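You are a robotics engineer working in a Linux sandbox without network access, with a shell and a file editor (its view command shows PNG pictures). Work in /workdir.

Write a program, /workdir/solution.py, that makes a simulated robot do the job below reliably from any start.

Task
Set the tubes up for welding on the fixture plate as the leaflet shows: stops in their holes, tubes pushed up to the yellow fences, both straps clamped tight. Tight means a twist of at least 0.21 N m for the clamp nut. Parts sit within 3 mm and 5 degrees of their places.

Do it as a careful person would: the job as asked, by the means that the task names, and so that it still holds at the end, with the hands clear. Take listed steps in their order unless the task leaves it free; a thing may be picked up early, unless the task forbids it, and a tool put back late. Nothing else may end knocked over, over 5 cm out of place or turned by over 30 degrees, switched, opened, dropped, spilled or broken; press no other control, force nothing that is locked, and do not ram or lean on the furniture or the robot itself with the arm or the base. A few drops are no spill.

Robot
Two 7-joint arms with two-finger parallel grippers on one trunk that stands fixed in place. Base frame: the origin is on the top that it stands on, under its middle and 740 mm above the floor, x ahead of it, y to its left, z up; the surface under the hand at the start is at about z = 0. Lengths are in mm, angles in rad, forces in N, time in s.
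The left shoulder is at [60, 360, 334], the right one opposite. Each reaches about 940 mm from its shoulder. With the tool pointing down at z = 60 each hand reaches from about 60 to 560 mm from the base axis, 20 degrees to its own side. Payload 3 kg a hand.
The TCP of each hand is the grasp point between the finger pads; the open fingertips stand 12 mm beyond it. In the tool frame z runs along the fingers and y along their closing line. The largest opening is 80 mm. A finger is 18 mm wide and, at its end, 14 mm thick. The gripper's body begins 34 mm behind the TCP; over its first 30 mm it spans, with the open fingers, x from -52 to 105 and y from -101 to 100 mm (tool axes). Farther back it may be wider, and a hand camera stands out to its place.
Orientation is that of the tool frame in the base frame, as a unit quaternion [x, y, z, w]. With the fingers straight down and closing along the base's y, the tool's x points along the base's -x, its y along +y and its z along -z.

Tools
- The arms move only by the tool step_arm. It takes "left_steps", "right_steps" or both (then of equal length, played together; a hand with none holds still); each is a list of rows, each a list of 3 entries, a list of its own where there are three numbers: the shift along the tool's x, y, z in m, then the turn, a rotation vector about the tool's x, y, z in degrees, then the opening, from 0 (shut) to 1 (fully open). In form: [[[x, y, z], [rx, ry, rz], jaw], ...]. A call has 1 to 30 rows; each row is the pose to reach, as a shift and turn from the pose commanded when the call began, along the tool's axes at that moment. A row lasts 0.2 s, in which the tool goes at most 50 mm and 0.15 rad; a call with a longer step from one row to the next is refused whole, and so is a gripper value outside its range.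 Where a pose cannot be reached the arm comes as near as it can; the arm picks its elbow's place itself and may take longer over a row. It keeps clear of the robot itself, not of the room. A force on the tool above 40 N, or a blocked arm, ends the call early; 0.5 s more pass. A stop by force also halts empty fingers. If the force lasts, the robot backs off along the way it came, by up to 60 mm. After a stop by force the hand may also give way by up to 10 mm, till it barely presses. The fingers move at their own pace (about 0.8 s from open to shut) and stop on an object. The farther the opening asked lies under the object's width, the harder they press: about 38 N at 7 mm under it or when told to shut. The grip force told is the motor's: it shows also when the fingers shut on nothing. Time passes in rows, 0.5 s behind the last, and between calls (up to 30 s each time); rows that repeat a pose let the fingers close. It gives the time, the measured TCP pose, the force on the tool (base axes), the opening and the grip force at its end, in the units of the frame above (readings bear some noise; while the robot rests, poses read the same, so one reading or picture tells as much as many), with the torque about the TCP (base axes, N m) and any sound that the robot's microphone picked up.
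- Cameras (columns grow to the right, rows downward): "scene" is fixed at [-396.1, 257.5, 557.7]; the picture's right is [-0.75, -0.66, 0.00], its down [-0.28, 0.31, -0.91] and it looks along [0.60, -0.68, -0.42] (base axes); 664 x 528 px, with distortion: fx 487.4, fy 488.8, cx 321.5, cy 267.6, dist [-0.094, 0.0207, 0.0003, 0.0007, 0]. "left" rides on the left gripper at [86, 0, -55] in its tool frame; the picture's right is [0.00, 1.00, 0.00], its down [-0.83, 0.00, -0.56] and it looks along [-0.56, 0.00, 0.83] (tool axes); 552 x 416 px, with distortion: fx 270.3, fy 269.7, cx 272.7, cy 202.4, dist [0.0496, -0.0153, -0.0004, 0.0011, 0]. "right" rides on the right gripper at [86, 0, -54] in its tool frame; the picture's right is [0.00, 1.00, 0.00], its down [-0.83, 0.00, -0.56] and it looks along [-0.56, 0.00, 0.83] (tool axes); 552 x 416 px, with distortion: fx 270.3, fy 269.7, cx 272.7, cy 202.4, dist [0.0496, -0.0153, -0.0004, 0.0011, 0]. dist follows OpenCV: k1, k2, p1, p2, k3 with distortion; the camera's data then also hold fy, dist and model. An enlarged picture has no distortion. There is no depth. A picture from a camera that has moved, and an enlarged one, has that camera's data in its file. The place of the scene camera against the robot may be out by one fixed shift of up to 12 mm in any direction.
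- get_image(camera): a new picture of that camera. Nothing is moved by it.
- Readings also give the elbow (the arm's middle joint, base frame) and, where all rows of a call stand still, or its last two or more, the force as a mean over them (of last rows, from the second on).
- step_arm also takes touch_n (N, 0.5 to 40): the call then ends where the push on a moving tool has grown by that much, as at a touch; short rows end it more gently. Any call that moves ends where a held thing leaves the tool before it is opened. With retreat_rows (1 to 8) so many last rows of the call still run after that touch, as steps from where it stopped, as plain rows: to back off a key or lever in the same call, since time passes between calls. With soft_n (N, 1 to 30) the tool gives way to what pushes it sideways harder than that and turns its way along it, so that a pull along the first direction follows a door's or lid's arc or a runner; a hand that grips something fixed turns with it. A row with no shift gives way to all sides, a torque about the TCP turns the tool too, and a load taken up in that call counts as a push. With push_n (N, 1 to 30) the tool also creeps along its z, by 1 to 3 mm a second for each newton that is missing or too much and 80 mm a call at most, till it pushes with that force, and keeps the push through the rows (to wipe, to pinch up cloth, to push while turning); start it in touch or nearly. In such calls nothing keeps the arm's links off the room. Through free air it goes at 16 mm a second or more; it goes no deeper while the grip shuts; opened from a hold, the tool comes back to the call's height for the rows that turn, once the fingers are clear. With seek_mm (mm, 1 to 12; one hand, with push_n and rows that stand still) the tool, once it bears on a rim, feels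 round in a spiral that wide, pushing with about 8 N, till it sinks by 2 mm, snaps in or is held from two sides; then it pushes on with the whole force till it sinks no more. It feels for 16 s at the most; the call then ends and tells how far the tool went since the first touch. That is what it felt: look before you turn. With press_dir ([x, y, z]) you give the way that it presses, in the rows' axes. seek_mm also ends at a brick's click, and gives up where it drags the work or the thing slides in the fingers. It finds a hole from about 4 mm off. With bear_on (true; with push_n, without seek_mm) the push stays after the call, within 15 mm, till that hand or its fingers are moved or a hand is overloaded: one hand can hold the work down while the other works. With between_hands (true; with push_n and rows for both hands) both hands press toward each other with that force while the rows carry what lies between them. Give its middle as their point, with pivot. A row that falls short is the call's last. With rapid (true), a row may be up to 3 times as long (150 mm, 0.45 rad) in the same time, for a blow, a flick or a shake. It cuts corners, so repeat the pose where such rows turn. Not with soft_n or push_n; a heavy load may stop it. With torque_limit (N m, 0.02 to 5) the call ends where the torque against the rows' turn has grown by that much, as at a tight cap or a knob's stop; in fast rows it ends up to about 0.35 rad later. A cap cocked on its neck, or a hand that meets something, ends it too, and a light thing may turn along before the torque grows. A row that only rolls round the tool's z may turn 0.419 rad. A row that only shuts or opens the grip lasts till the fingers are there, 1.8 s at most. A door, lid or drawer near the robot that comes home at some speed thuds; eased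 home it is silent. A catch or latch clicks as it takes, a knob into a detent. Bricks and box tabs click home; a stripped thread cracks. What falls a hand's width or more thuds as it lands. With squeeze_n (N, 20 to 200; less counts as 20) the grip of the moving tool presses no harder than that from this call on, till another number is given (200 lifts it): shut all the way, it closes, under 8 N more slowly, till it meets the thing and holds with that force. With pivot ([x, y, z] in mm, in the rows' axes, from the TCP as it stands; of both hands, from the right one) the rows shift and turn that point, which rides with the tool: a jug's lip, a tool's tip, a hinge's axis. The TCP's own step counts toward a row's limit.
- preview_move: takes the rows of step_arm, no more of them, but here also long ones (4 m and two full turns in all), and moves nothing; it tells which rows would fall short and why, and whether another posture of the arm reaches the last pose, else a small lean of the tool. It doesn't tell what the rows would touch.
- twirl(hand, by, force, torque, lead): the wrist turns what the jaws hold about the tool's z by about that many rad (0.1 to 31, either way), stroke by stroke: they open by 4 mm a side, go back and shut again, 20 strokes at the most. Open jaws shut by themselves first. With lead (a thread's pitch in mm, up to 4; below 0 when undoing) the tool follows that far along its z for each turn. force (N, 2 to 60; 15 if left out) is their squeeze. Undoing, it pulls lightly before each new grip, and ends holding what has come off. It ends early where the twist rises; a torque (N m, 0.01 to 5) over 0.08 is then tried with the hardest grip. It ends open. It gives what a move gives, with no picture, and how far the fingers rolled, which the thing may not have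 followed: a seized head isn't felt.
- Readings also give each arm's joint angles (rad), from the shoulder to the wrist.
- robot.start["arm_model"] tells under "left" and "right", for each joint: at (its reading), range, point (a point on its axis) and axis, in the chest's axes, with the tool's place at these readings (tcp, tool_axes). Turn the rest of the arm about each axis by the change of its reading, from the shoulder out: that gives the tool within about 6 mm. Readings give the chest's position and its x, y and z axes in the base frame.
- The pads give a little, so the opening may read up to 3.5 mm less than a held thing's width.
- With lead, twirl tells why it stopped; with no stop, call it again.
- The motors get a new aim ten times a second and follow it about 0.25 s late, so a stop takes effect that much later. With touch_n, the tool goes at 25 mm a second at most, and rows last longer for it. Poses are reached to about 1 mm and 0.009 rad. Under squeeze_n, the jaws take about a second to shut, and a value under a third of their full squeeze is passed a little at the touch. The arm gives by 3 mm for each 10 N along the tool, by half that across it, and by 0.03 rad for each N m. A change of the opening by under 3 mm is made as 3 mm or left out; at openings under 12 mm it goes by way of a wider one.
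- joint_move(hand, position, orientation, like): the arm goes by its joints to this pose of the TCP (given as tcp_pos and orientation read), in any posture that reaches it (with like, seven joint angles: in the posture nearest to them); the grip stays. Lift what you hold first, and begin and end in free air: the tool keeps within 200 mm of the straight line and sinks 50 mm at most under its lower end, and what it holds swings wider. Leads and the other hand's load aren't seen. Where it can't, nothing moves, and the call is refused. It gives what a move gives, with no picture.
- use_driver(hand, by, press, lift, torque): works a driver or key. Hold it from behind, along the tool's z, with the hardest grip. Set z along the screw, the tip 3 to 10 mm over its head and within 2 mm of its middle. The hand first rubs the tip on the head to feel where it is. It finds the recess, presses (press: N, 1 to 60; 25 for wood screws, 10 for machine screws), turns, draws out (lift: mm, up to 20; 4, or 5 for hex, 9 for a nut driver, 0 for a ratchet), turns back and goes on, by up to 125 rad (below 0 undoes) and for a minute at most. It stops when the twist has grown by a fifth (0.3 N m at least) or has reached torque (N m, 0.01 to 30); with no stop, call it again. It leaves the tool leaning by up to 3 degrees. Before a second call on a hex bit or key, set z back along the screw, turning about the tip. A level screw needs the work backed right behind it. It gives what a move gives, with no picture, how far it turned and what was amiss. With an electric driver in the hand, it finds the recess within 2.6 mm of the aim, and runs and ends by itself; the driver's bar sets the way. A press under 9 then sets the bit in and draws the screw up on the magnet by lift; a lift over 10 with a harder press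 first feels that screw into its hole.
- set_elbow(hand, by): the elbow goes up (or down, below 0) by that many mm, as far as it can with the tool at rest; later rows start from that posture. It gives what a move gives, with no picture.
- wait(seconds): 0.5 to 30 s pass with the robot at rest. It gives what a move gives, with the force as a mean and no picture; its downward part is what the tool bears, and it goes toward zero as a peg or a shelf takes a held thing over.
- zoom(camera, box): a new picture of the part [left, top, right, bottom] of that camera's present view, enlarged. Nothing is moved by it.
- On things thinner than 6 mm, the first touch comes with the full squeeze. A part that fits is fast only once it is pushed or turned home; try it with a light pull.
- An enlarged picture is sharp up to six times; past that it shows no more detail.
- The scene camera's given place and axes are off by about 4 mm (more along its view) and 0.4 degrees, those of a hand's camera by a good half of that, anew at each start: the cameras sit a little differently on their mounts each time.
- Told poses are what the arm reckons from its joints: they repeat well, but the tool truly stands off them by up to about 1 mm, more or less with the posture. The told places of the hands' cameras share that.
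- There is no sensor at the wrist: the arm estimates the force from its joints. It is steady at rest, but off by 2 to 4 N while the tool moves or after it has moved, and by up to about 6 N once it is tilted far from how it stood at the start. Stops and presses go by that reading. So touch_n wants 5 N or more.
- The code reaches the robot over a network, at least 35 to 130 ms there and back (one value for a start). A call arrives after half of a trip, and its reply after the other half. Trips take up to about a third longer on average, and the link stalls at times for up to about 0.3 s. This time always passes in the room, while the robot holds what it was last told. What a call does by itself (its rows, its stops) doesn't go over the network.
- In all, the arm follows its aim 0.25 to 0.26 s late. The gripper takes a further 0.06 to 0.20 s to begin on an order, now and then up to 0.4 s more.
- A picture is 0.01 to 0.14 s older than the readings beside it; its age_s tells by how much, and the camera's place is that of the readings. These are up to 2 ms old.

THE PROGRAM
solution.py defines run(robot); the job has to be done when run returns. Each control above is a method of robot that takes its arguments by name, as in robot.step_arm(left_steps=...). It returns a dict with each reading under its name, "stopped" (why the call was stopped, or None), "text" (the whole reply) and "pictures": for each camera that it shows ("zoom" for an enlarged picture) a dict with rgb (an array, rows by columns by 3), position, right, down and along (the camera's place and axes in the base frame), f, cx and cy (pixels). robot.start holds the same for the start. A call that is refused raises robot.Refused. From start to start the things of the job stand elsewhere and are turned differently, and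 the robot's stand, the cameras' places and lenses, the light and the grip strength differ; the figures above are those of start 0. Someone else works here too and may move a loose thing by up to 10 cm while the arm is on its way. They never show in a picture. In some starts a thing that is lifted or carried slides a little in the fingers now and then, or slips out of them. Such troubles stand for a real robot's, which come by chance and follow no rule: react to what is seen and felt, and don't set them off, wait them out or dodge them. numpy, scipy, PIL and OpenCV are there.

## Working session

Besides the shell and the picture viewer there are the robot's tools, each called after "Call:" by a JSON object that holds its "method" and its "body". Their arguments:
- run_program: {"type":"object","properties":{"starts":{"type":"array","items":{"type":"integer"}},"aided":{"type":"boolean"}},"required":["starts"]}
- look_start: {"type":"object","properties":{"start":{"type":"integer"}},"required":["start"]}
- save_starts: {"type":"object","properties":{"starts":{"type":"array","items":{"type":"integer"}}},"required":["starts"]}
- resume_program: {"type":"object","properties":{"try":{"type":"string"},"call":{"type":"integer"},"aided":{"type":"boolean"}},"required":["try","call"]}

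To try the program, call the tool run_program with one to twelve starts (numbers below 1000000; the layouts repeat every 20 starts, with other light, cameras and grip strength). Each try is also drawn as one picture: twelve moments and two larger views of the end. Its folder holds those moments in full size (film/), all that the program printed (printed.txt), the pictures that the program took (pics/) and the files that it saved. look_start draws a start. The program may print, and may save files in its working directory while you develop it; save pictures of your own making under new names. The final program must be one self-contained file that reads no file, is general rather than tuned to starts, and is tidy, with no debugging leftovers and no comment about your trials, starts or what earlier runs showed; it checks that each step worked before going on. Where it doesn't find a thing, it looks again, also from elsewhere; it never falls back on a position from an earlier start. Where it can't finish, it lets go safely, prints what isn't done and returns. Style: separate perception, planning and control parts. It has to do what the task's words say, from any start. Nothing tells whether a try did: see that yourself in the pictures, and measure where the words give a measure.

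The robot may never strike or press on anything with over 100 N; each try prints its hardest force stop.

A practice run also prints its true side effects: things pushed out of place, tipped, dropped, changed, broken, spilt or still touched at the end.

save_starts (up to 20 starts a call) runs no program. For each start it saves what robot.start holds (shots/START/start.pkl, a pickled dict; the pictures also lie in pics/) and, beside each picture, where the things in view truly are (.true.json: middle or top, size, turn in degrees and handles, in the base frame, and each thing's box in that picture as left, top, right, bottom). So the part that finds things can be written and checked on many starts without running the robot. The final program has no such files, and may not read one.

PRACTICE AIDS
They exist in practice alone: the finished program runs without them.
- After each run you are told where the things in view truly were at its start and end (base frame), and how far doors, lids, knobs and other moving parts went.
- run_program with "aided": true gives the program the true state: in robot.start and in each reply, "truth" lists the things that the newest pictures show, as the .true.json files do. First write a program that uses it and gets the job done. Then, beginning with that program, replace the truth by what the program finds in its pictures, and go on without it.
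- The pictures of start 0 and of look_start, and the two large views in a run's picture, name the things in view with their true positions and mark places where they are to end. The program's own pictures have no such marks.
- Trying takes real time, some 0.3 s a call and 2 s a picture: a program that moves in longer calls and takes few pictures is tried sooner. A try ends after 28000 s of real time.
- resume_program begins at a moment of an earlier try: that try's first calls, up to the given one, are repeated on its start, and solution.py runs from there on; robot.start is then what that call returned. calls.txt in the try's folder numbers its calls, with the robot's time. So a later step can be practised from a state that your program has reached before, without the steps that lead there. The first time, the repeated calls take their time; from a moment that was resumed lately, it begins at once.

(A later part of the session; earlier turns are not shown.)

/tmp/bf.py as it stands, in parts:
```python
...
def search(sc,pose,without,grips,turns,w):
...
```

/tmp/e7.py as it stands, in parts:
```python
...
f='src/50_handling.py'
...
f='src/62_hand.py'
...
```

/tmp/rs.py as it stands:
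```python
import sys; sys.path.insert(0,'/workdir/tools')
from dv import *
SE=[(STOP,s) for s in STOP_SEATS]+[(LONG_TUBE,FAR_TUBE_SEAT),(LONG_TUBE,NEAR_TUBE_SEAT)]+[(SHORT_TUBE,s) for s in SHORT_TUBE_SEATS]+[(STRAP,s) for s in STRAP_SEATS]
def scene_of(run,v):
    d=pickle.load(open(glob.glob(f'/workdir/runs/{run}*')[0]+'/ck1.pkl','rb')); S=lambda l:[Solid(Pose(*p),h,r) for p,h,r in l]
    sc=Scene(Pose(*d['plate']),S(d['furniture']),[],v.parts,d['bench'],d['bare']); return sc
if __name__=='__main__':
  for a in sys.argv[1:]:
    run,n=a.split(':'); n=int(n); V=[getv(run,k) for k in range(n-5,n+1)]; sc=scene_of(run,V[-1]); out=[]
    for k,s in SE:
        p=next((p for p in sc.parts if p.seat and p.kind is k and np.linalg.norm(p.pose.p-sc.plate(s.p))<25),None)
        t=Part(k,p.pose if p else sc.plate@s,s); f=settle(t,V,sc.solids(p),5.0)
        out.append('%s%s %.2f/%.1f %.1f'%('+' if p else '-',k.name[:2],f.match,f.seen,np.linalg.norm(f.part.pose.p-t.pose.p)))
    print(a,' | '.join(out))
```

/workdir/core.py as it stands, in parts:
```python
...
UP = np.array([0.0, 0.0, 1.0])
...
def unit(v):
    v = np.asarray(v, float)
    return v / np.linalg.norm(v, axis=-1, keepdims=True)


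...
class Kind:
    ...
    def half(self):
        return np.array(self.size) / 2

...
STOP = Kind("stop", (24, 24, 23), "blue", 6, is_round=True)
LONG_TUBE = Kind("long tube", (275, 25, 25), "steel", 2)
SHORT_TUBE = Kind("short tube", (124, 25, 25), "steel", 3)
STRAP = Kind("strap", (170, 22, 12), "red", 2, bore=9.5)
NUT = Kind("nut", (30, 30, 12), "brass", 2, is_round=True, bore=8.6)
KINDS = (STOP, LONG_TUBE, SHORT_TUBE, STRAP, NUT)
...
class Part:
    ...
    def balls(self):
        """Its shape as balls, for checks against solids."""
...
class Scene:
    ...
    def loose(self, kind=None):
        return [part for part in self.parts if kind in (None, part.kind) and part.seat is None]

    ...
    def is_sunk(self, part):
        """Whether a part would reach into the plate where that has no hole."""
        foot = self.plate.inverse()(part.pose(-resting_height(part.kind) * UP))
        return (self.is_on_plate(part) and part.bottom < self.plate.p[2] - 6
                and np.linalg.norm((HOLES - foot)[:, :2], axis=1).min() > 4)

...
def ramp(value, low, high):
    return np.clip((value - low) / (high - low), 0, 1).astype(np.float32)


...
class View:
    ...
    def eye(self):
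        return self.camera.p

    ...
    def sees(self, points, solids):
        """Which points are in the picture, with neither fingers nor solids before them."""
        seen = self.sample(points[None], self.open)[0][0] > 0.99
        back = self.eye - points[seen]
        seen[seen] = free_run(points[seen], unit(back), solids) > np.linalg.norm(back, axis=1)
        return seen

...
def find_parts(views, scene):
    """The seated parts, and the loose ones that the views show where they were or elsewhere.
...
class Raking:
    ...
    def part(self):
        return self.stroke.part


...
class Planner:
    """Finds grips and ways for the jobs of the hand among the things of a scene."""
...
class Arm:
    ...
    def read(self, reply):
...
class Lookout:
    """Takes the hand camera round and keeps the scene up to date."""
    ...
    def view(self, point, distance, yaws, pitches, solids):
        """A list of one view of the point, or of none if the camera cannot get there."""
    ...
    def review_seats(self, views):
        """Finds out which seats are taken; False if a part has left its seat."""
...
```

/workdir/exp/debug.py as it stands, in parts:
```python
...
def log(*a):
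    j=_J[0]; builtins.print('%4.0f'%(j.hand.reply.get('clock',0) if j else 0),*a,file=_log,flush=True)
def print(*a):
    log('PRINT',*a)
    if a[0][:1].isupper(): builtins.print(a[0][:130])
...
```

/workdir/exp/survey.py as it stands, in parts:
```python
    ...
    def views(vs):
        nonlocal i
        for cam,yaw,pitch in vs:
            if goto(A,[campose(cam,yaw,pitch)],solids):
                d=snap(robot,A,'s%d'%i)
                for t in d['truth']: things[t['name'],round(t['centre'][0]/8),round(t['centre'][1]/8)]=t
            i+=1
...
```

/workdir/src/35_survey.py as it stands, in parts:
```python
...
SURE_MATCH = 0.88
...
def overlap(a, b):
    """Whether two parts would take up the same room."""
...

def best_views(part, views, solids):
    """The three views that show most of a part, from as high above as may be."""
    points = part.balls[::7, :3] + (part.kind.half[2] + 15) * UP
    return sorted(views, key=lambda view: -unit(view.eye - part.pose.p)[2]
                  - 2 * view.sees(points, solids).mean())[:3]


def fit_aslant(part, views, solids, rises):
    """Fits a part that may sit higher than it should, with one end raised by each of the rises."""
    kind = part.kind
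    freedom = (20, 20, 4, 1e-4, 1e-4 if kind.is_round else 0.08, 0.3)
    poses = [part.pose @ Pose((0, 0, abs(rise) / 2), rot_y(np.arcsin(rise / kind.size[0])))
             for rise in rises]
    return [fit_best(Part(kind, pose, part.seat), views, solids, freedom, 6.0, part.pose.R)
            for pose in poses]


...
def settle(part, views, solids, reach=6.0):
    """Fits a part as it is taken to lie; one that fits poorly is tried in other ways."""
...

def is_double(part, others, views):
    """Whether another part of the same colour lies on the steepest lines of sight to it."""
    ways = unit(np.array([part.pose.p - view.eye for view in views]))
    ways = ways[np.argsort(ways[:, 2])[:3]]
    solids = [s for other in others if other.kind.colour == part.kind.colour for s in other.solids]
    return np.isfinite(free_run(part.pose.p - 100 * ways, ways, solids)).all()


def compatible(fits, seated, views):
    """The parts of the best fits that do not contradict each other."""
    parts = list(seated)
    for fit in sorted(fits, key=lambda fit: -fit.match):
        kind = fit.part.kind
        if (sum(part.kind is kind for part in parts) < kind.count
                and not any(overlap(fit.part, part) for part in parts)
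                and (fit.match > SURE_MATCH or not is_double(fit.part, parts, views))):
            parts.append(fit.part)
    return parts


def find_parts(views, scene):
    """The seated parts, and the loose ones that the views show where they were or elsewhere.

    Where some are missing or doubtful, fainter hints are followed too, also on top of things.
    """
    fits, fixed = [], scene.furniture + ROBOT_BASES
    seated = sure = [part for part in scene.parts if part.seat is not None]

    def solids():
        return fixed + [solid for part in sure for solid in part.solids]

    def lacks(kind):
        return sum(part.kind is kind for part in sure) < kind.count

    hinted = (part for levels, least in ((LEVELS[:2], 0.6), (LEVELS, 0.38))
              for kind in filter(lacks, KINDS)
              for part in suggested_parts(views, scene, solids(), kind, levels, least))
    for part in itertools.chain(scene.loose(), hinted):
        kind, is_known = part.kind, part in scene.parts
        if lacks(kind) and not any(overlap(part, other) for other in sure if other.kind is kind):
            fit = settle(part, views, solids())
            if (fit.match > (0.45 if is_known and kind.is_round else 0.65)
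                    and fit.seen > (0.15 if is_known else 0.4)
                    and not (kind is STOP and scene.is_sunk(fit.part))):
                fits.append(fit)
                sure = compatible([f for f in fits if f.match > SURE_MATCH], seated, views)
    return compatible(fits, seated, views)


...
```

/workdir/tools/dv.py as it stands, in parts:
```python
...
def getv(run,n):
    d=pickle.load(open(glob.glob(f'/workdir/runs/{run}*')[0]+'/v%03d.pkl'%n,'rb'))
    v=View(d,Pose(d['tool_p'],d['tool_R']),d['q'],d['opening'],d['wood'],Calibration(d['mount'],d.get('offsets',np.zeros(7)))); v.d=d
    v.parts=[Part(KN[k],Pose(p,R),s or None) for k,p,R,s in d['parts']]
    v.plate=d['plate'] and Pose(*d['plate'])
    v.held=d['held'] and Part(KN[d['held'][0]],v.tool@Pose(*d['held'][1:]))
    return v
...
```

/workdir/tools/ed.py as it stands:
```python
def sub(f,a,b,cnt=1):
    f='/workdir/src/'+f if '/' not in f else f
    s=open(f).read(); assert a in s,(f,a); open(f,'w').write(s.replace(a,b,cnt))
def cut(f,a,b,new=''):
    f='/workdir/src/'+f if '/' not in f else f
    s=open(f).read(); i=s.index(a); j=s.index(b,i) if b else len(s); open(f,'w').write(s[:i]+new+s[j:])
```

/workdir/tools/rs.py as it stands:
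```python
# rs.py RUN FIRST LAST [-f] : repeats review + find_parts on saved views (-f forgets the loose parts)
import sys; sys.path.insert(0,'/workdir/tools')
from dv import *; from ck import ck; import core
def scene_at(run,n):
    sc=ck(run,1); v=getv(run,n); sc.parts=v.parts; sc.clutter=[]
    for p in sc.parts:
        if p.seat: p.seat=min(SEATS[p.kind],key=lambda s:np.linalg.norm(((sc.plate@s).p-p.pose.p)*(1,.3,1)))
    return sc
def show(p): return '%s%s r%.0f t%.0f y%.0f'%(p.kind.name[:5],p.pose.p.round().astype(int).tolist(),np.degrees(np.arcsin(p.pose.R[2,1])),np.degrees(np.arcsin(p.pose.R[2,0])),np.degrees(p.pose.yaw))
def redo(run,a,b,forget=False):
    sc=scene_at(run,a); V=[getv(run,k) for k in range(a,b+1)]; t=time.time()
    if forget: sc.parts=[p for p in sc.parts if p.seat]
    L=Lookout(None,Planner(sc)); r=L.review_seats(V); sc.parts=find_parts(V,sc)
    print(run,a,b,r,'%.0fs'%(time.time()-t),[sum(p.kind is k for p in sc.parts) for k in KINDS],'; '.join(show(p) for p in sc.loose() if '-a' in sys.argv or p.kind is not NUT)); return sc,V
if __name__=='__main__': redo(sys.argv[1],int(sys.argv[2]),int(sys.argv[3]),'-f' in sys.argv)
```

```bash
cd /workdir && cat > tools/restock.py <<'EOF'
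# restock.py RUN [-m] : repeats the later surveys of a run; compares with the logged misses and with the earlier result
import sys,re; sys.path.insert(0,'/workdir/tools')
from rs import *
_g=glob.glob
glob.glob=lambda p:[p[:-1]] if p.endswith('*') and os.path.isdir(p[:-1]) else _g(p)
import os
N={'round stop':STOP,'long tube':LONG_TUBE,'short tube':SHORT_TUBE,'clamp strap':STRAP,'clamp nut':NUT}
def events(run):
    ev=[]
    for l in open(f'/workdir/runs/{run}/log.txt'):
        m=re.search(r'stock v(\d+)',l)
        if m: ev.append([int(m[1]),[]])
        m=re.search(r'MISS ([a-z ]+) (\[.*?\]) (\S+) (\S+)',l)
        if m: ev[-1][1].append((N[m[1]],np.array(eval(m[2])),m[3],m[4]))
    return ev[1:]
mid=lambda p:p.pose((0,0,-5.75*(p.kind is STOP)))
def again(run,n,misses,double):
    a=n-(11 if double else 5); sc=scene_at(run,n-5); V=[getv(run,k) for k in range(a,n+1)]; V=[v for v in V if v.eye[2]>330]; t=time.time()
    L=Lookout(None,Planner(sc)); L.review_seats(V); sc.parts=find_parts(V,sc); t=time.time()-t
    try: old=getv(run,n+1).parts
    except FileNotFoundError: old=sc.parts
    out=[]
    for k,c,y,tl in misses:
        d=min([np.linalg.norm(mid(p)-c) for p in sc.parts if p.kind is k],default=999); out.append('%s %s t%s: %s'%(k.name,c.astype(int).tolist(),tl,'OK' if d<5 else 'MISS %.0f'%d))
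    for p in sc.loose():
        if not any(o.kind is p.kind and np.linalg.norm(o.pose.p-p.pose.p)<4 for o in old): out.append('+'+show(p))
    for o in old:
        if not o.seat and not any(o.kind is p.kind and np.linalg.norm(o.pose.p-p.pose.p)<4 for p in sc.parts): out.append('-'+show(o))
    print(run,n,len(V),'%.0fs'%t,'' if sc.is_complete else [sum(p.kind is k for p in sc.parts) for k in KINDS],'; '.join(out),flush=True); return sc,V
if __name__=='__main__':
    run=sys.argv[1]; last=0; only=[int(a) for a in sys.argv[2:] if a.isdigit()]
    for n,m in events(run):
        if (m or '-m' not in sys.argv) and (not only or n in only): again(run,n,m,n-last==6)
        last=n
EOF
export OMP_NUM_THREADS=1; time (for s in 8 9 2 10 7 18 4 0 1 5 6 11; do echo 055_start$s; done | timeout 570 xargs -P2 -I{} python3 tools/restock.py {} -m 2>&1 | cut -c1-260)
```

```text
055_start9 93 6 9s  nut [369, -514, 63] t0: OK; +nut[369, -514, 63] r0 t-0 y-0
055_start9 99 12 12s  nut [369, -514, 63] t0: OK; +nut[369, -514, 63] r-0 t0 y-0
055_start8 35 6 33s  nut [310, -255, 6] t0: MISS 92; +nut[291, -326, 60] r0 t-90 y77
055_start9 105 12 12s  nut [369, -514, 63] t0: OK; +nut[369, -514, 63] r-0 t0 y0
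055_start9 111 12 13s  nut [369, -514, 63] t0: OK; +nut[368, -514, 63] r-0 t0 y0
055_start8 52 6 20s  stop [416, -557, 52] t91: OK; +stop[422, -559, 52] r-0 t-90 y-44; -stop[422, -561, 43] r0 t-0 y0
055_start9 117 12 13s  nut [369, -514, 63] t0: OK; +nut[369, -515, 63] r-0 t0 y0
055_start9 123 12 11s  nut [369, -514, 63] t0: OK; +nut[369, -515, 63] r-0 t-0 y-0
055_start9 129 12 12s  nut [369, -514, 63] t0: OK; +nut[368, -514, 63] r-0 t-0 y-0
055_start8 60 6 35s  stop [416, -557, 52] t91: MISS 176; +stop[118, -829, 32] r0 t-90 y86; -stop[394, -869, 32] r-0 t-90 y-6
055_start9 135 12 12s  nut [369, -514, 63] t0: OK; +nut[368, -514, 63] r-0 t-0 y-0
055_start9 141 12 13s  nut [369, -514, 63] t0: OK; +nut[369, -514, 63] r-0 t-0 y0
055_start9 147 12 12s  nut [369, -514, 63] t0: OK; +nut[369, -514, 63] r-0 t0 y0
055_start8 71 6 39s  stop [416, -557, 52] t91: OK; nut [310, -255, 6] t0: MISS 82; +stop[422, -559, 52] r-0 t-90 y173; +nut[292, -321, 51] r0 t-0 y0; -stop[400, -875, 32] r-0 t-90 y177
055_start9 153 12 13s  nut [369, -514, 63] t0: OK; +nut[369, -514, 63] r-0 t0 y-0
055_start8 77 12 9s  stop [416, -557, 52] t91: MISS 139
055_start9 159 12 13s  nut [369, -514, 63] t0: OK; +nut[369, -514, 63] r-0 t0 y0
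055_start9 165 12 13s  nut [369, -514, 63] t0: OK; +nut[369, -514, 63] r-0 t0 y0
055_start8 85 6 32s [5, 2, 3, 2, 2] stop [391, -881, 12] t90: MISS 327; stop [416, -557, 52] t91: OK; +nut[308, -259, 18] r0 t0 y-0; +stop[422, -560, 52] r-0 t-90 y-32; -stop[421, -560, 57] r0 t-90 y70; -nut[450, -563, 6] r0 t0 y0
055_start9 171 12 14s  nut [369, -514, 63] t0: OK; +nut[369, -514, 63] r-0 t-0 y-0
055_start9 177 12 13s  nut [369, -514, 63] t0: OK; +nut[368, -514, 63] r-0 t-0 y-0
055_start9 183 12 12s  nut [369, -514, 63] t0: OK; +nut[368, -514, 63] r-0 t-0 y-0
055_start9 189 12 13s  nut [369, -514, 63] t0: OK; +nut[369, -514, 63] r-0 t0 y0
055_start9 195 12 13s  nut [369, -514, 63] t0: OK; +nut[369, -514, 63] r-0 t0 y0
055_start8 91 12 68s  stop [416, -557, 52] t91: OK; stop [391, -881, 12] t90: OK; +stop[422, -559, 52] r0 t-90 y-21; +stop[397, -882, 12] r0 t-90 y163; -stop[393, -869, 32] r-0 t-90 y-4; -stop[422, -560, 57] r0 t-90 y153
055_start9 201 12 13s  nut [369, -514, 63] t0: OK; +nut[369, -514, 63] r-0 t0 y0
055_start2 61 6 9s  nut [462, -506, 15] t90: OK; +nut[461, -505, 15] r-0 t-90 y-31
055_start9 207 12 12s  nut [369, -514, 63] t0: OK
055_start10 28 6 38s  stop [395, -758, 12] t90: MISS 12
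055_start2 67 12 46s  nut [462, -506, 15] t90: MISS 13; +nut[460, -502, 27] r0 t-90 y-6
055_start2 98 6 3s  nut [462, -506, 15] t90: OK; +nut[461, -506, 15] r-0 t-90 y142
055_start10 57 6 26s  long tube [351, -188, 48] t15: OK; +long [351, -188, 49] r-1 t-14 y102; -long [425, 7, 33] r-0 t-0 y173
055_start2 104 12 40s  nut [462, -506, 15] t90: OK; +nut[458, -505, 15] r-0 t-90 y-51; -nut[523, -538, 26] r0 t0 y-0
055_start2 111 6 4s  nut [462, -506, 15] t90: OK; +nut[461, -506, 15] r-0 t-90 y-22; -nut[522, -538, 26] r-0 t0 y-0
055_start2 118 6 4s  nut [462, -506, 15] t90: OK; +nut[461, -507, 15] r-0 t-90 y-176
055_start10 64 6 71s  long tube [351, -188, 48] t15: OK; +long [351, -188, 49] r-0 t-15 y102; -long [429, 9, 33] r-0 t-0 y173
055_start2 124 12 42s  nut [462, -506, 15] t90: OK; +nut[458, -505, 15] r-0 t-90 y-24
055_start2 133 6 3s  nut [462, -506, 15] t90: OK; +nut[461, -506, 15] r-0 t-90 y152
055_start10 71 6 35s  long tube [351, -188, 48] t15: OK; +long [351, -189, 49] r0 t-15 y102; -long [423, 5, 33] r-0 t-0 y173
055_start2 139 12 39s  nut [462, -506, 15] t90: OK; +nut[458, -505, 15] r-0 t-90 y3
055_start10 144 6 33s  nut [313, -292, 35] t90: MISS 5; +nut[313, -287, 35] r0 t-90 y87
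055_start10 150 12 12s  nut [313, -292, 35] t90: MISS 232; +nut[487, -444, 18] r-0 t-0 y-0; -nut[488, -443, 26] r0 t0 y-0
055_start2 145 12 39s  nut [462, -506, 15] t90: OK; +nut[458, -505, 15] r-0 t-90 y-40
055_start10 165 6 37s  nut [313, -292, 35] t90: MISS 7; +nut[311, -288, 40] r-0 t-90 y86; -nut[487, -443, 26] r-0 t0 y-0
055_start2 151 12 37s  nut [462, -506, 15] t90: OK; +nut[458, -505, 15] r-0 t-90 y21
055_start10 172 6 36s  nut [313, -292, 35] t90: MISS 7; +nut[311, -288, 40] r0 t-90 y-94; -nut[490, -441, 26] r0 t0 y0
055_start2 157 12 39s  nut [462, -506, 15] t90: OK; +nut[458, -505, 15] r-0 t-90 y5
055_start2 163 12 4s  nut [462, -506, 15] t90: OK; +nut[461, -507, 15] r-0 t-90 y45
055_start2 169 12 4s  nut [462, -506, 15] t90: OK; +nut[458, -506, 15] r-0 t-90 y-48
055_start2 175 12 4s  nut [462, -506, 15] t90: OK; +nut[458, -505, 15] r-0 t-90 y-26
055_start2 181 12 4s  nut [462, -506, 15] t90: OK; +nut[459, -505, 15] r-0 t-90 y3
real	9m30.014s
user	7m35.188s
sys	0m27.526s
```

```bash
cd /workdir && cat > tools/restockv.py <<'EOF'
# restockv.py RUN N… : as restock, listing all fits that were weighed
import sys; sys.path.insert(0,'/workdir/tools')
from restock import *
_s=core.settle
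def st(p,v,s,*a):
    t=time.time(); f=_s(p,v,s,*a)
    if not p.seat and (f.match>0.5 or '-v' in sys.argv) and not (f.match>0.88 and f.part.is_upright and f.part.bottom<3 and '-v' not in sys.argv): print('   ',show(p),'->',show(f.part),'m %.2f s %.2f i %.2f e %.2f'%(f.match,f.seen,f.inner,f.ends),'%.1fs'%(time.time()-t))
    return f
core.settle=st
if __name__=='__main__':
    run=sys.argv[1]; last=0; only=[int(a) for a in sys.argv[2:] if a.isdigit()]
    for n,m in events(run):
        if n in only: again(run,n,m,n-last==6)
        last=n
EOF
export OMP_NUM_THREADS=1; nproc; (timeout 280 python3 tools/restockv.py 055_start8 35 60 71 85 > /tmp/a.txt 2>&1 &  timeout 280 python3 tools/restockv.py 055_start10 28 144 150 > /tmp/b.txt 2>&1; timeout 200 python3 tools/restockv.py 055_start2 67 >> /tmp/b.txt 2>&1; wait); cut -c1-200 /tmp/a.txt /tmp/b.txt
```

```text
1
    stop[75, -662, 12] r-0 t-90 y-24 -> stop[74, -662, 12] r-0 t-90 y-22 m 1.00 s 1.00 i 0.61 e 0.60 0.0s
    stop[108, -840, 12] r0 t-90 y79 -> stop[108, -839, 12] r0 t-90 y83 m 1.00 s 1.00 i 0.00 e 0.60 0.0s
    stop[114, -822, 43] r0 t0 y0 -> stop[115, -821, 43] r-0 t-0 y0 m 0.56 s 1.00 i 0.55 e 0.60 0.3s
    stop[398, -878, 23] r0 t0 y0 -> stop[396, -882, 12] r0 t-90 y2 m 0.95 s 1.00 i 0.58 e 0.60 0.4s
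    nut[446, -564, 18] r0 t0 y0 -> nut[450, -567, 18] r0 t0 y0 m 0.57 s 1.00 i 0.56 e 0.60 0.7s
    nut[296, -324, 51] r0 t0 y0 -> nut[291, -326, 60] r0 t-90 y77 m 0.81 s 0.40 i 0.88 e 0.60 0.4s
    nut[296, -324, 46] r0 t0 y0 -> nut[293, -317, 46] r-0 t0 y0 m 0.59 s 0.72 i 0.81 e 0.60 0.6s
    nut[418, -556, 51] r0 t0 y0 -> nut[423, -554, 60] r-0 t-90 y-37 m 0.57 s 1.00 i 0.83 e 0.60 0.7s
055_start8 35 6 30s  nut [310, -255, 6] t0: MISS 92; +nut[291, -326, 60] r0 t-90 y77
    stop[108, -838, 12] r0 t-90 y83 -> stop[108, -839, 12] r0 t-90 y85 m 1.00 s 1.00 i 0.00 e 0.60 0.0s
    stop[397, -882, 12] r0 t-90 y-0 -> stop[397, -881, 12] r0 t-90 y-1 m 0.92 s 0.98 i 0.00 e 0.60 0.0s
    nut[450, -563, 6] r0 t0 y0 -> nut[450, -563, 6] r0 t0 y0 m 0.86 s 1.00 i 0.86 e 0.60 0.1s
    stop[120, -820, 43] r0 t0 y0 -> stop[118, -829, 32] r0 t-90 y86 m 0.91 s 1.00 i 0.00 e 0.60 0.3s
    nut[454, -566, 6] r0 t0 y0 -> nut[450, -563, 6] r-0 t0 y0 m 0.84 s 1.00 i 0.86 e 0.60 0.7s
    nut[454, -566, 6] r0 t0 y0 -> nut[450, -563, 6] r-0 t0 y0 m 0.84 s 1.00 i 0.86 e 0.60 0.7s
    nut[312, -258, 18] r0 t0 y0 -> nut[309, -257, 18] r-0 t0 y-0 m 0.64 s 1.00 i 0.54 e 0.60 0.7s
055_start8 60 6 35s  stop [416, -557, 52] t91: MISS 176; +stop[118, -829, 32] r0 t-90 y86; -stop[394, -869, 32] r-0 t-90 y-6
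    stop[396, -880, 12] r0 t-90 y26 -> stop[396, -882, 12] r0 t-90 y10 m 0.97 s 1.00 i 0.56 e 0.60 0.0s
    nut[450, -563, 6] r0 t0 y0 -> nut[450, -563, 6] r0 t0 y0 m 0.81 s 1.00 i 0.80 e 0.60 0.7s
    stop[396, -872, 43] r0 t0 y0 -> stop[400, -875, 32] r-0 t-90 y177 m 0.67 s 1.00 i 0.46 e 0.60 0.4s
    nut[444, -564, 6] r0 t0 y0 -> nut[450, -563, 6] r0 t0 y0 m 0.80 s 1.00 i 0.80 e 0.60 0.8s
    stop[422, -560, 63] r0 t0 y0 -> stop[422, -559, 52] r-0 t-90 y173 m 0.93 s 1.00 i 0.30 e 0.60 0.5s
    nut[296, -324, 51] r0 t0 y0 -> nut[292, -321, 51] r0 t-0 y0 m 0.67 s 0.53 i 0.24 e 0.60 0.5s
    nut[334, -328, 46] r0 t0 y0 -> nut[327, -325, 55] r0 t-90 y160 m 0.54 s 0.74 i 0.60 e 0.60 0.6s
    nut[296, -324, 46] r0 t0 y0 -> nut[293, -317, 46] r-0 t-0 y-0 m 0.66 s 0.72 i 0.75 e 0.60 0.6s
    nut[416, -586, 46] r0 t0 y0 -> nut[419, -584, 55] r0 t-90 y95 m 0.51 s 1.00 i 0.50 e 0.60 0.7s
055_start8 71 6 39s  stop [416, -557, 52] t91: OK; nut [310, -255, 6] t0: MISS 82; +stop[422, -559, 52] r-0 t-90 y173; +nut[292, -321, 51] r0 t-0 y0; -stop[400, -875, 32] r-0 t-90 y177
    nut[450, -563, 6] r0 t0 y0 -> nut[450, -563, 6] r0 t0 y0 m 0.82 s 1.00 i 0.88 e 0.60 0.7s
    stop[432, -560, 43] r0 t0 y0 -> stop[419, -554, 32] r0 t-90 y-99 m 0.53 s 0.57 i 0.00 e 0.60 0.5s
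    nut[306, -266, 26] r0 t0 y0 -> nut[306, -263, 26] r-0 t-0 y0 m 0.70 s 1.00 i 0.69 e 0.60 0.6s
    nut[454, -564, 6] r0 t0 y0 -> nut[450, -563, 6] r0 t0 y-0 m 0.82 s 1.00 i 0.88 e 0.60 0.7s
    stop[422, -560, 63] r0 t0 y0 -> stop[422, -560, 52] r-0 t-90 y-32 m 0.90 s 1.00 i 0.32 e 0.60 0.5s
    nut[308, -262, 18] r0 t0 y0 -> nut[308, -259, 18] r0 t0 y-0 m 0.91 s 1.00 i 0.69 e 0.60 0.1s
055_start8 85 6 30s [5, 2, 3, 2, 2] stop [391, -881, 12] t90: MISS 327; stop [416, -557, 52] t91: OK; +nut[308, -259, 18] r0 t0 y-0; +stop[422, -560, 52] r-0 t-90 y-32; -stop[421, -560, 57] r0 t-90 y7
/workdir/tools/rs.py:9: RuntimeWarning: invalid value encountered in arcsin
  def show(p): return '%s%s r%.0f t%.0f y%.0f'%(p.kind.name[:5],p.pose.p.round().astype(int).tolist(),np.degrees(np.arcsin(p.pose.R[2,1])),np.degrees(np.arcsin(p.pose.R[2,0])),np.degrees(p.pose.yaw))
    stop[143, -511, 12] r0 t-90 y-0 -> stop[142, -511, 12] r0 tnan y-74 m 0.98 s 1.00 i 0.00 e 0.60 0.0s
    nut[461, -246, 6] r0 t-0 y0 -> nut[461, -245, 6] r0 t0 y-0 m 0.77 s 1.00 i 0.67 e 0.60 0.6s
    nut[460, -246, 6] r0 t0 y0 -> nut[461, -245, 6] r0 t0 y-0 m 0.77 s 1.00 i 0.67 e 0.60 0.6s
    nut[486, -446, 18] r0 t0 y0 -> nut[488, -446, 18] r0 t-0 y0 m 0.77 s 1.00 i 0.60 e 0.60 0.6s
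    nut[460, -246, 6] r0 t0 y0 -> nut[461, -245, 6] r0 t0 y-0 m 0.77 s 1.00 i 0.67 e 0.60 0.6s
055_start10 28 6 36s  stop [395, -758, 12] t90: MISS 12
    nut[484, -446, 18] r0 t0 y0 -> nut[487, -444, 18] r-0 t0 y0 m 0.73 s 1.00 i 0.67 e 0.60 0.7s
    nut[274, -222, 51] r0 t0 y0 -> nut[270, -222, 60] r0 t-90 y114 m 0.53 s 0.86 i 0.43 e 0.60 0.7s
    nut[342, -220, 46] r0 t0 y0 -> nut[337, -217, 55] r-0 tnan y-64 m 0.68 s 0.51 i 0.60 e 0.60 0.6s
    nut[342, -222, 51] r0 t0 y0 -> nut[340, -218, 60] r-0 t-90 y-142 m 0.75 s 0.55 i 0.60 e 0.60 0.6s
    nut[272, -228, 63] r0 t0 y0 -> nut[268, -227, 72] r0 t-90 y103 m 0.59 s 0.87 i 0.40 e 0.60 0.7s
    nut[312, -290, 31] r0 t0 y0 -> nut[311, -287, 40] r-0 t-90 y3 m 0.81 s 0.93 i 0.64 e 0.60 0.8s
    nut[312, -224, 63] r0 t0 y0 -> nut[306, -220, 63] r-0 t-0 y-0 m 0.91 s 0.34 i 0.00 e 0.60 0.6s
    nut[312, -290, 26] r0 t0 y0 -> nut[313, -287, 35] r0 t-90 y87 m 0.82 s 1.00 i 0.78 e 0.60 0.8s
055_start10 144 6 35s  nut [313, -292, 35] t90: MISS 5; +nut[313, -287, 35] r0 t-90 y87
    nut[484, -444, 26] r0 t0 y0 -> nut[488, -443, 26] r-0 t-0 y0 m 0.78 s 1.00 i 0.75 e 0.60 0.8s
    nut[484, -446, 18] r0 t0 y0 -> nut[487, -444, 18] r-0 t-0 y-0 m 0.93 s 1.00 i 0.81 e 0.60 0.1s
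055_start10 150 12 13s  nut [313, -292, 35] t90: MISS 232; +nut[487, -444, 18] r-0 t-0 y-0; -nut[488, -443, 26] r0 t0 y-0
    nut[460, -506, 6] r0 t0 y0 -> nut[458, -505, 15] r0 t-90 y-1 m 0.69 s 1.00 i 0.93 e 0.60 0.8s
    nut[468, -586, 26] r0 t0 y0 -> nut[469, -588, 26] r-0 t0 y-0 m 0.67 s 1.00 i 0.60 e 0.60 0.7s
    nut[458, -504, 26] r0 t0 y0 -> nut[461, -500, 35] r-0 t-90 y-43 m 0.59 s 1.00 i 0.77 e 0.60 0.8s
    nut[460, -506, 6] r0 t0 y0 -> nut[458, -505, 15] r0 t-90 y-1 m 0.69 s 1.00 i 0.93 e 0.60 0.8s
    nut[466, -586, 18] r0 t0 y0 -> nut[470, -588, 18] r-0 t-0 y0 m 0.74 s 1.00 i 0.80 e 0.60 0.7s
    nut[458, -504, 18] r0 t0 y0 -> nut[460, -502, 27] r0 t-90 y-6 m 0.72 s 1.00 i 0.81 e 0.60 0.8s
    nut[412, -488, 46] r0 t0 y0 -> nut[415, -488, 55] r0 t-90 y94 m 0.53 s 1.00 i 0.44 e 0.60 0.8s
    nut[468, -586, 26] r0 t0 y0 -> nut[469, -588, 26] r-0 t0 y-0 m 0.67 s 1.00 i 0.60 e 0.60 0.7s
    nut[458, -504, 26] r0 t0 y0 -> nut[461, -500, 35] r-0 t-90 y-43 m 0.59 s 1.00 i 0.77 e 0.60 0.7s
    nut[340, -224, 51] r0 t0 y0 -> nut[347, -224, 60] r0 t-90 y93 m 0.52 s 1.00 i 0.42 e 0.60 0.7s
    nut[468, -588, 31] r0 t0 y0 -> nut[469, -589, 31] r-0 t-0 y-0 m 0.54 s 1.00 i 0.58 e 0.60 0.7s
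055_start2 67 12 44s  nut [462, -506, 15] t90: MISS 13; +nut[460, -502, 27] r0 t-90 y-6
```

```bash
cd /workdir && cat tools/crop.py; cat > /tmp/e2.py <<'EOF'
exec(open('tools/ed.py').read())
f='src/35_survey.py'
cut(f,'def best_views(','def fit_aslant(','''def best_views(part, views, solids):
    """The three views that show most of a part, from high above, yet from different sides."""
    points = part.balls[::7, :3] + (part.kind.half[2] + 15) * UP
    ways = unit(np.array([view.eye - part.pose.p for view in views]))
    merits = ways[:, 2] + [2 * view.sees(points, solids).mean() for view in views]
    chosen = []
    for _ in views[:3]:
        best = merits.argmax()
        chosen.append(views[best])
        merits -= 0.3 * ramp(ways @ ways[best], 0.87, 0.97)
        merits[best] = -np.inf
    return chosen


''')
sub(f,'''    solids = [s for other in others if other.kind.colour == part.kind.colour for s in other.solids]
''','''    solids = [solid for other in others for solid in other.solids]
''')
sub(f,'''"""Whether another part of the same colour lies on the steepest lines of sight to it."""''','''"""Whether a part may be just an image of another, which lies on its steep lines of sight."""''')
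sub(f,'''        kind = fit.part.kind
        if (sum(part.kind is kind for part in parts) < kind.count
                and not any(overlap(fit.part, part) for part in parts)
                and (fit.match > SURE_MATCH or not is_double(fit.part, parts, views))):
''','''        alike = [part for part in parts if part.kind is fit.part.kind]
        if (len(alike) < fit.part.kind.count and not is_double(fit.part, alike, views)
                and not any(overlap(fit.part, part) for part in parts)):
''')
EOF
python3 /tmp/e2.py && ./build.sh exp/debug.py
```

```text
import sys; sys.path.insert(0,'/workdir/tools')
from dv import *
def crop(v,P,r=60,k=3,parts=True):
    u=v.project(np.array(P,float)[None])[0].astype(int); im=big(v,[(p,(0,255,0)) for p in v.parts] if parts else [],k=k); im=cv2.copyMakeBorder(im,r*k,r*k,r*k,r*k,0); u=np.clip(u,0,(551,415))*k+r*k
    return im[u[1]-r*k:u[1]+r*k,u[0]-r*k:u[0]+r*k]
if __name__=='__main__':
    P=eval(sys.argv[2]); ims=[crop(getv(sys.argv[1],int(n)),P,45) for n in sys.argv[3:]]; cv2.imwrite('/workdir/v/t.png',np.hstack(ims))
```

```bash
cd /workdir && export OMP_NUM_THREADS=1; python3 tools/crop.py 055_start8 "(310,-255,6)" 30 31 32 33 34 35
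```

```text
(no output)
```

View /workdir/v/t.png

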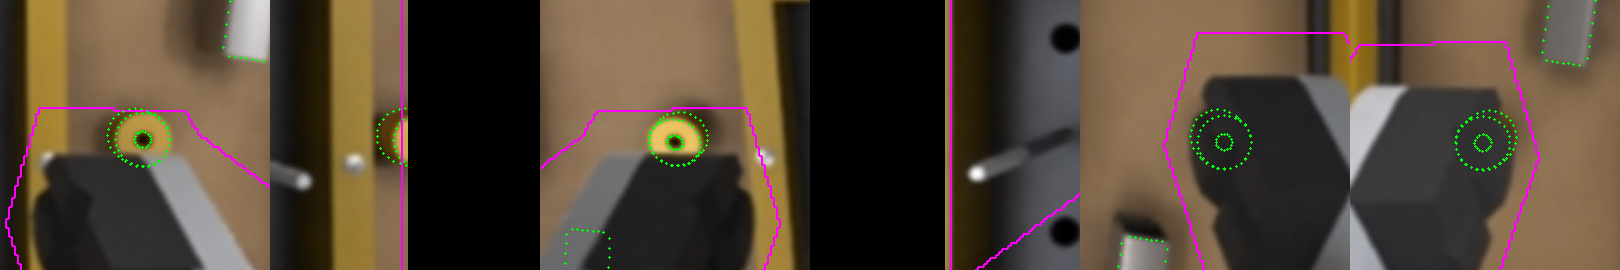

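```bash
cd /workdir && cat > /tmp/e3.py <<'EOF'
exec(open('tools/ed.py').read())
f='src/35_survey.py'
sub(f,'''def is_double(''','''def is_credible(fit, scene, is_known):
    """Less evidence will do for a part where it was before; more is asked on top of things."""
    kind, is_perched = fit.part.kind, fit.part.bottom > scene.plate.p[2] + 3
    return (fit.match > (0.45 if is_known and kind.is_round else 0.65)
            and fit.seen > (0.15 if is_known else 0.8 if is_perched else 0.4)
            and not (kind is STOP and scene.is_sunk(fit.part)))


def is_double(''')
sub(f,'''        kind, is_known = part.kind, part in scene.parts
        if lacks(kind) and not any(overlap(part, other) for other in sure if other.kind is kind):
            fit = settle(part, views, solids())
            if (fit.match > (0.45 if is_known and kind.is_round else 0.65)
                    and fit.seen > (0.15 if is_known else 0.4)
                    and not (kind is STOP and scene.is_sunk(fit.part))):
''','''        if lacks(part.kind) and not any(overlap(part, p) for p in sure if p.kind is part.kind):
            fit = settle(part, views, solids())
            if is_credible(fit, scene, part in scene.parts):
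''')
EOF
python3 /tmp/e3.py && ./build.sh exp/debug.py; export OMP_NUM_THREADS=1; (timeout 280 python3 tools/restockv.py 055_start8 60 85 ;  timeout 280 python3 tools/restockv.py 055_start10 28 144 150 ; timeout 200 python3 tools/restockv.py 055_start2 67) 2>&1 | grep -v -i warn| cut -c1-200
```

```text
  def show(p): return '%s%s r%.0f t%.0f y%.0f'%(p.kind.name[:5],p.pose.p.round().astype(int).tolist(),np.degrees(np.arcsin(p.pose.R[2,1])),np.degrees(np.arcsin(p.pose.R[2,0])),np.degrees(p.pose.yaw))
    stop[108, -838, 12] r0 t-90 y83 -> stop[108, -839, 12] r0 t-90 y85 m 1.00 s 1.00 i 0.00 e 0.60 0.0s
    stop[397, -882, 12] r0 t-90 y-0 -> stop[397, -881, 12] r0 t-90 y-1 m 0.92 s 0.98 i 0.00 e 0.60 0.0s
    nut[450, -563, 6] r0 t0 y0 -> nut[450, -563, 6] r0 t0 y0 m 0.86 s 1.00 i 0.86 e 0.60 0.1s
    stop[120, -820, 43] r0 t0 y0 -> stop[118, -829, 32] r0 t-90 y86 m 0.91 s 1.00 i 0.00 e 0.60 0.3s
    stop[386, -864, 43] r0 t0 y0 -> stop[394, -869, 32] r-0 t-90 y-6 m 0.96 s 0.96 i 0.00 e 0.60 0.3s
    nut[454, -566, 6] r0 t0 y0 -> nut[450, -563, 6] r-0 t0 y0 m 0.84 s 1.00 i 0.86 e 0.60 0.7s
    stop[120, -820, 43] r0 t0 y0 -> stop[118, -829, 32] r0 t-90 y86 m 0.91 s 1.00 i 0.00 e 0.60 0.3s
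    stop[384, -854, 63] r0 t0 y0 -> stop[391, -856, 52] r-0 tnan y-153 m 0.86 s 0.93 i 0.00 e 0.60 0.3s
    stop[422, -560, 63] r0 t0 y0 -> stop[422, -559, 52] r-0 t-90 y-24 m 0.90 s 1.00 i 0.62 e 0.60 0.4s
055_start8 60 6 20s  stop [416, -557, 52] t91: OK; +stop[422, -559, 52] r-0 t-90 y-24; -stop[397, -881, 12] r0 t-90 y-1
    stop[397, -881, 12] r0 t-90 y52 -> stop[386, -885, 12] r0 t-90 y13 m 0.86 s 0.54 i 0.00 e 0.60 0.3s
    stop[395, -877, 43] r-0 t0 y0 -> stop[388, -871, 32] r0 tnan y139 m 0.83 s 0.22 i 0.29 e 0.60 0.3s
    nut[450, -563, 6] r0 t0 y0 -> nut[450, -563, 6] r0 t0 y0 m 0.82 s 1.00 i 0.88 e 0.60 0.7s
    stop[398, -868, 23] r0 t0 y0 -> stop[386, -885, 12] r0 t-90 y19 m 0.83 s 0.54 i 0.00 e 0.60 0.3s
    stop[432, -560, 43] r0 t0 y0 -> stop[419, -554, 32] r0 t-90 y-99 m 0.53 s 0.57 i 0.00 e 0.60 0.5s
    nut[306, -266, 26] r0 t0 y0 -> nut[306, -263, 26] r-0 t-0 y0 m 0.70 s 1.00 i 0.69 e 0.60 0.7s
    nut[454, -564, 6] r0 t0 y0 -> nut[450, -563, 6] r0 t0 y-0 m 0.82 s 1.00 i 0.88 e 0.60 0.7s
    stop[422, -560, 63] r0 t0 y0 -> stop[422, -560, 52] r-0 t-90 y-32 m 0.90 s 1.00 i 0.32 e 0.60 0.5s
    stop[398, -868, 23] r0 t0 y0 -> stop[386, -885, 12] r0 t-90 y19 m 0.83 s 0.54 i 0.00 e 0.60 0.3s
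    nut[308, -262, 18] r0 t0 y0 -> nut[308, -259, 18] r0 t0 y-0 m 0.91 s 1.00 i 0.69 e 0.60 0.1s
    nut[306, -266, 26] r0 t0 y0 -> nut[306, -263, 26] r-0 t-0 y0 m 0.70 s 1.00 i 0.69 e 0.60 0.7s
    nut[306, -268, 31] r0 t0 y0 -> nut[306, -265, 31] r0 t0 y0 m 0.66 s 1.00 i 0.72 e 0.60 0.7s
    nut[340, -322, 46] r0 t0 y0 -> nut[344, -321, 55] r-0 t-90 y-42 m 0.52 s 1.00 i 0.16 e 0.60 0.8s
055_start8 85 6 37s  stop [391, -881, 12] t90: OK; stop [416, -557, 52] t91: OK; +stop[422, -560, 52] r-0 t-90 y-32; +stop[386, -885, 12] r0 t-90 y13; -stop[421, -560, 57] r0 t-90 y70
  def show(p): return '%s%s r%.0f t%.0f y%.0f'%(p.kind.name[:5],p.pose.p.round().astype(int).tolist(),np.degrees(np.arcsin(p.pose.R[2,1])),np.degrees(np.arcsin(p.pose.R[2,0])),np.degrees(p.pose.yaw))
    stop[143, -511, 12] r0 t-90 y-0 -> stop[142, -511, 12] r0 tnan y-74 m 0.98 s 1.00 i 0.00 e 0.60 0.0s
055_start10 28 6 6s  stop [395, -758, 12] t90: MISS 12
    nut[484, -446, 18] r0 t0 y0 -> nut[487, -444, 18] r-0 t0 y0 m 0.73 s 1.00 i 0.67 e 0.60 0.8s
    nut[274, -222, 51] r0 t0 y0 -> nut[270, -222, 60] r0 t-90 y114 m 0.53 s 0.86 i 0.43 e 0.60 0.7s
    nut[342, -220, 46] r0 t0 y0 -> nut[337, -217, 55] r-0 tnan y-64 m 0.68 s 0.51 i 0.60 e 0.60 0.6s
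    nut[342, -222, 51] r0 t0 y0 -> nut[340, -218, 60] r-0 t-90 y-142 m 0.75 s 0.55 i 0.60 e 0.60 0.6s
    nut[272, -228, 63] r0 t0 y0 -> nut[268, -227, 72] r0 t-90 y103 m 0.59 s 0.87 i 0.40 e 0.60 0.8s
    nut[312, -290, 31] r0 t0 y0 -> nut[312, -288, 40] r0 t-90 y108 m 0.84 s 1.00 i 0.72 e 0.60 0.8s
    nut[312, -224, 63] r0 t0 y0 -> nut[306, -220, 63] r-0 t-0 y-0 m 0.91 s 0.34 i 0.00 e 0.60 0.6s
    nut[312, -290, 26] r0 t0 y0 -> nut[311, -288, 35] r0 t-90 y-119 m 0.81 s 1.00 i 0.78 e 0.60 0.8s
055_start10 144 6 36s  nut [313, -292, 35] t90: MISS 7; +nut[312, -288, 40] r0 t-90 y108
    nut[484, -444, 26] r0 t0 y0 -> nut[487, -443, 26] r-0 t-0 y-0 m 0.51 s 1.00 i 0.46 e 0.60 0.8s
    nut[484, -446, 18] r0 t0 y0 -> nut[487, -445, 18] r-0 t-0 y0 m 0.79 s 1.00 i 0.62 e 0.60 0.8s
    nut[484, -444, 26] r0 t0 y0 -> nut[487, -443, 26] r-0 t-0 y-0 m 0.51 s 1.00 i 0.46 e 0.60 0.8s
    nut[340, -222, 51] r0 t0 y0 -> nut[346, -223, 60] r0 t-90 y90 m 0.51 s 1.00 i 0.34 e 0.60 0.8s
    nut[312, -290, 31] r0 t0 y0 -> nut[312, -289, 40] r0 t-90 y-170 m 0.89 s 1.00 i 0.72 e 0.60 0.8s
055_start10 150 12 36s  nut [313, -292, 35] t90: MISS 6; +nut[312, -289, 40] r0 t-90 y-170; -nut[488, -443, 26] r0 t0 y-0
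  def show(p): return '%s%s r%.0f t%.0f y%.0f'%(p.kind.name[:5],p.pose.p.round().astype(int).tolist(),np.degrees(np.arcsin(p.pose.R[2,1])),np.degrees(np.arcsin(p.pose.R[2,0])),np.degrees(p.pose.yaw))
    nut[460, -506, 6] r0 t0 y0 -> nut[461, -505, 15] r-0 tnan y-109 m 0.93 s 1.00 i 0.94 e 0.60 0.8s
055_start2 67 12 7s  nut [462, -506, 15] t90: OK; +nut[461, -505, 15] r-0 tnan y-109
```

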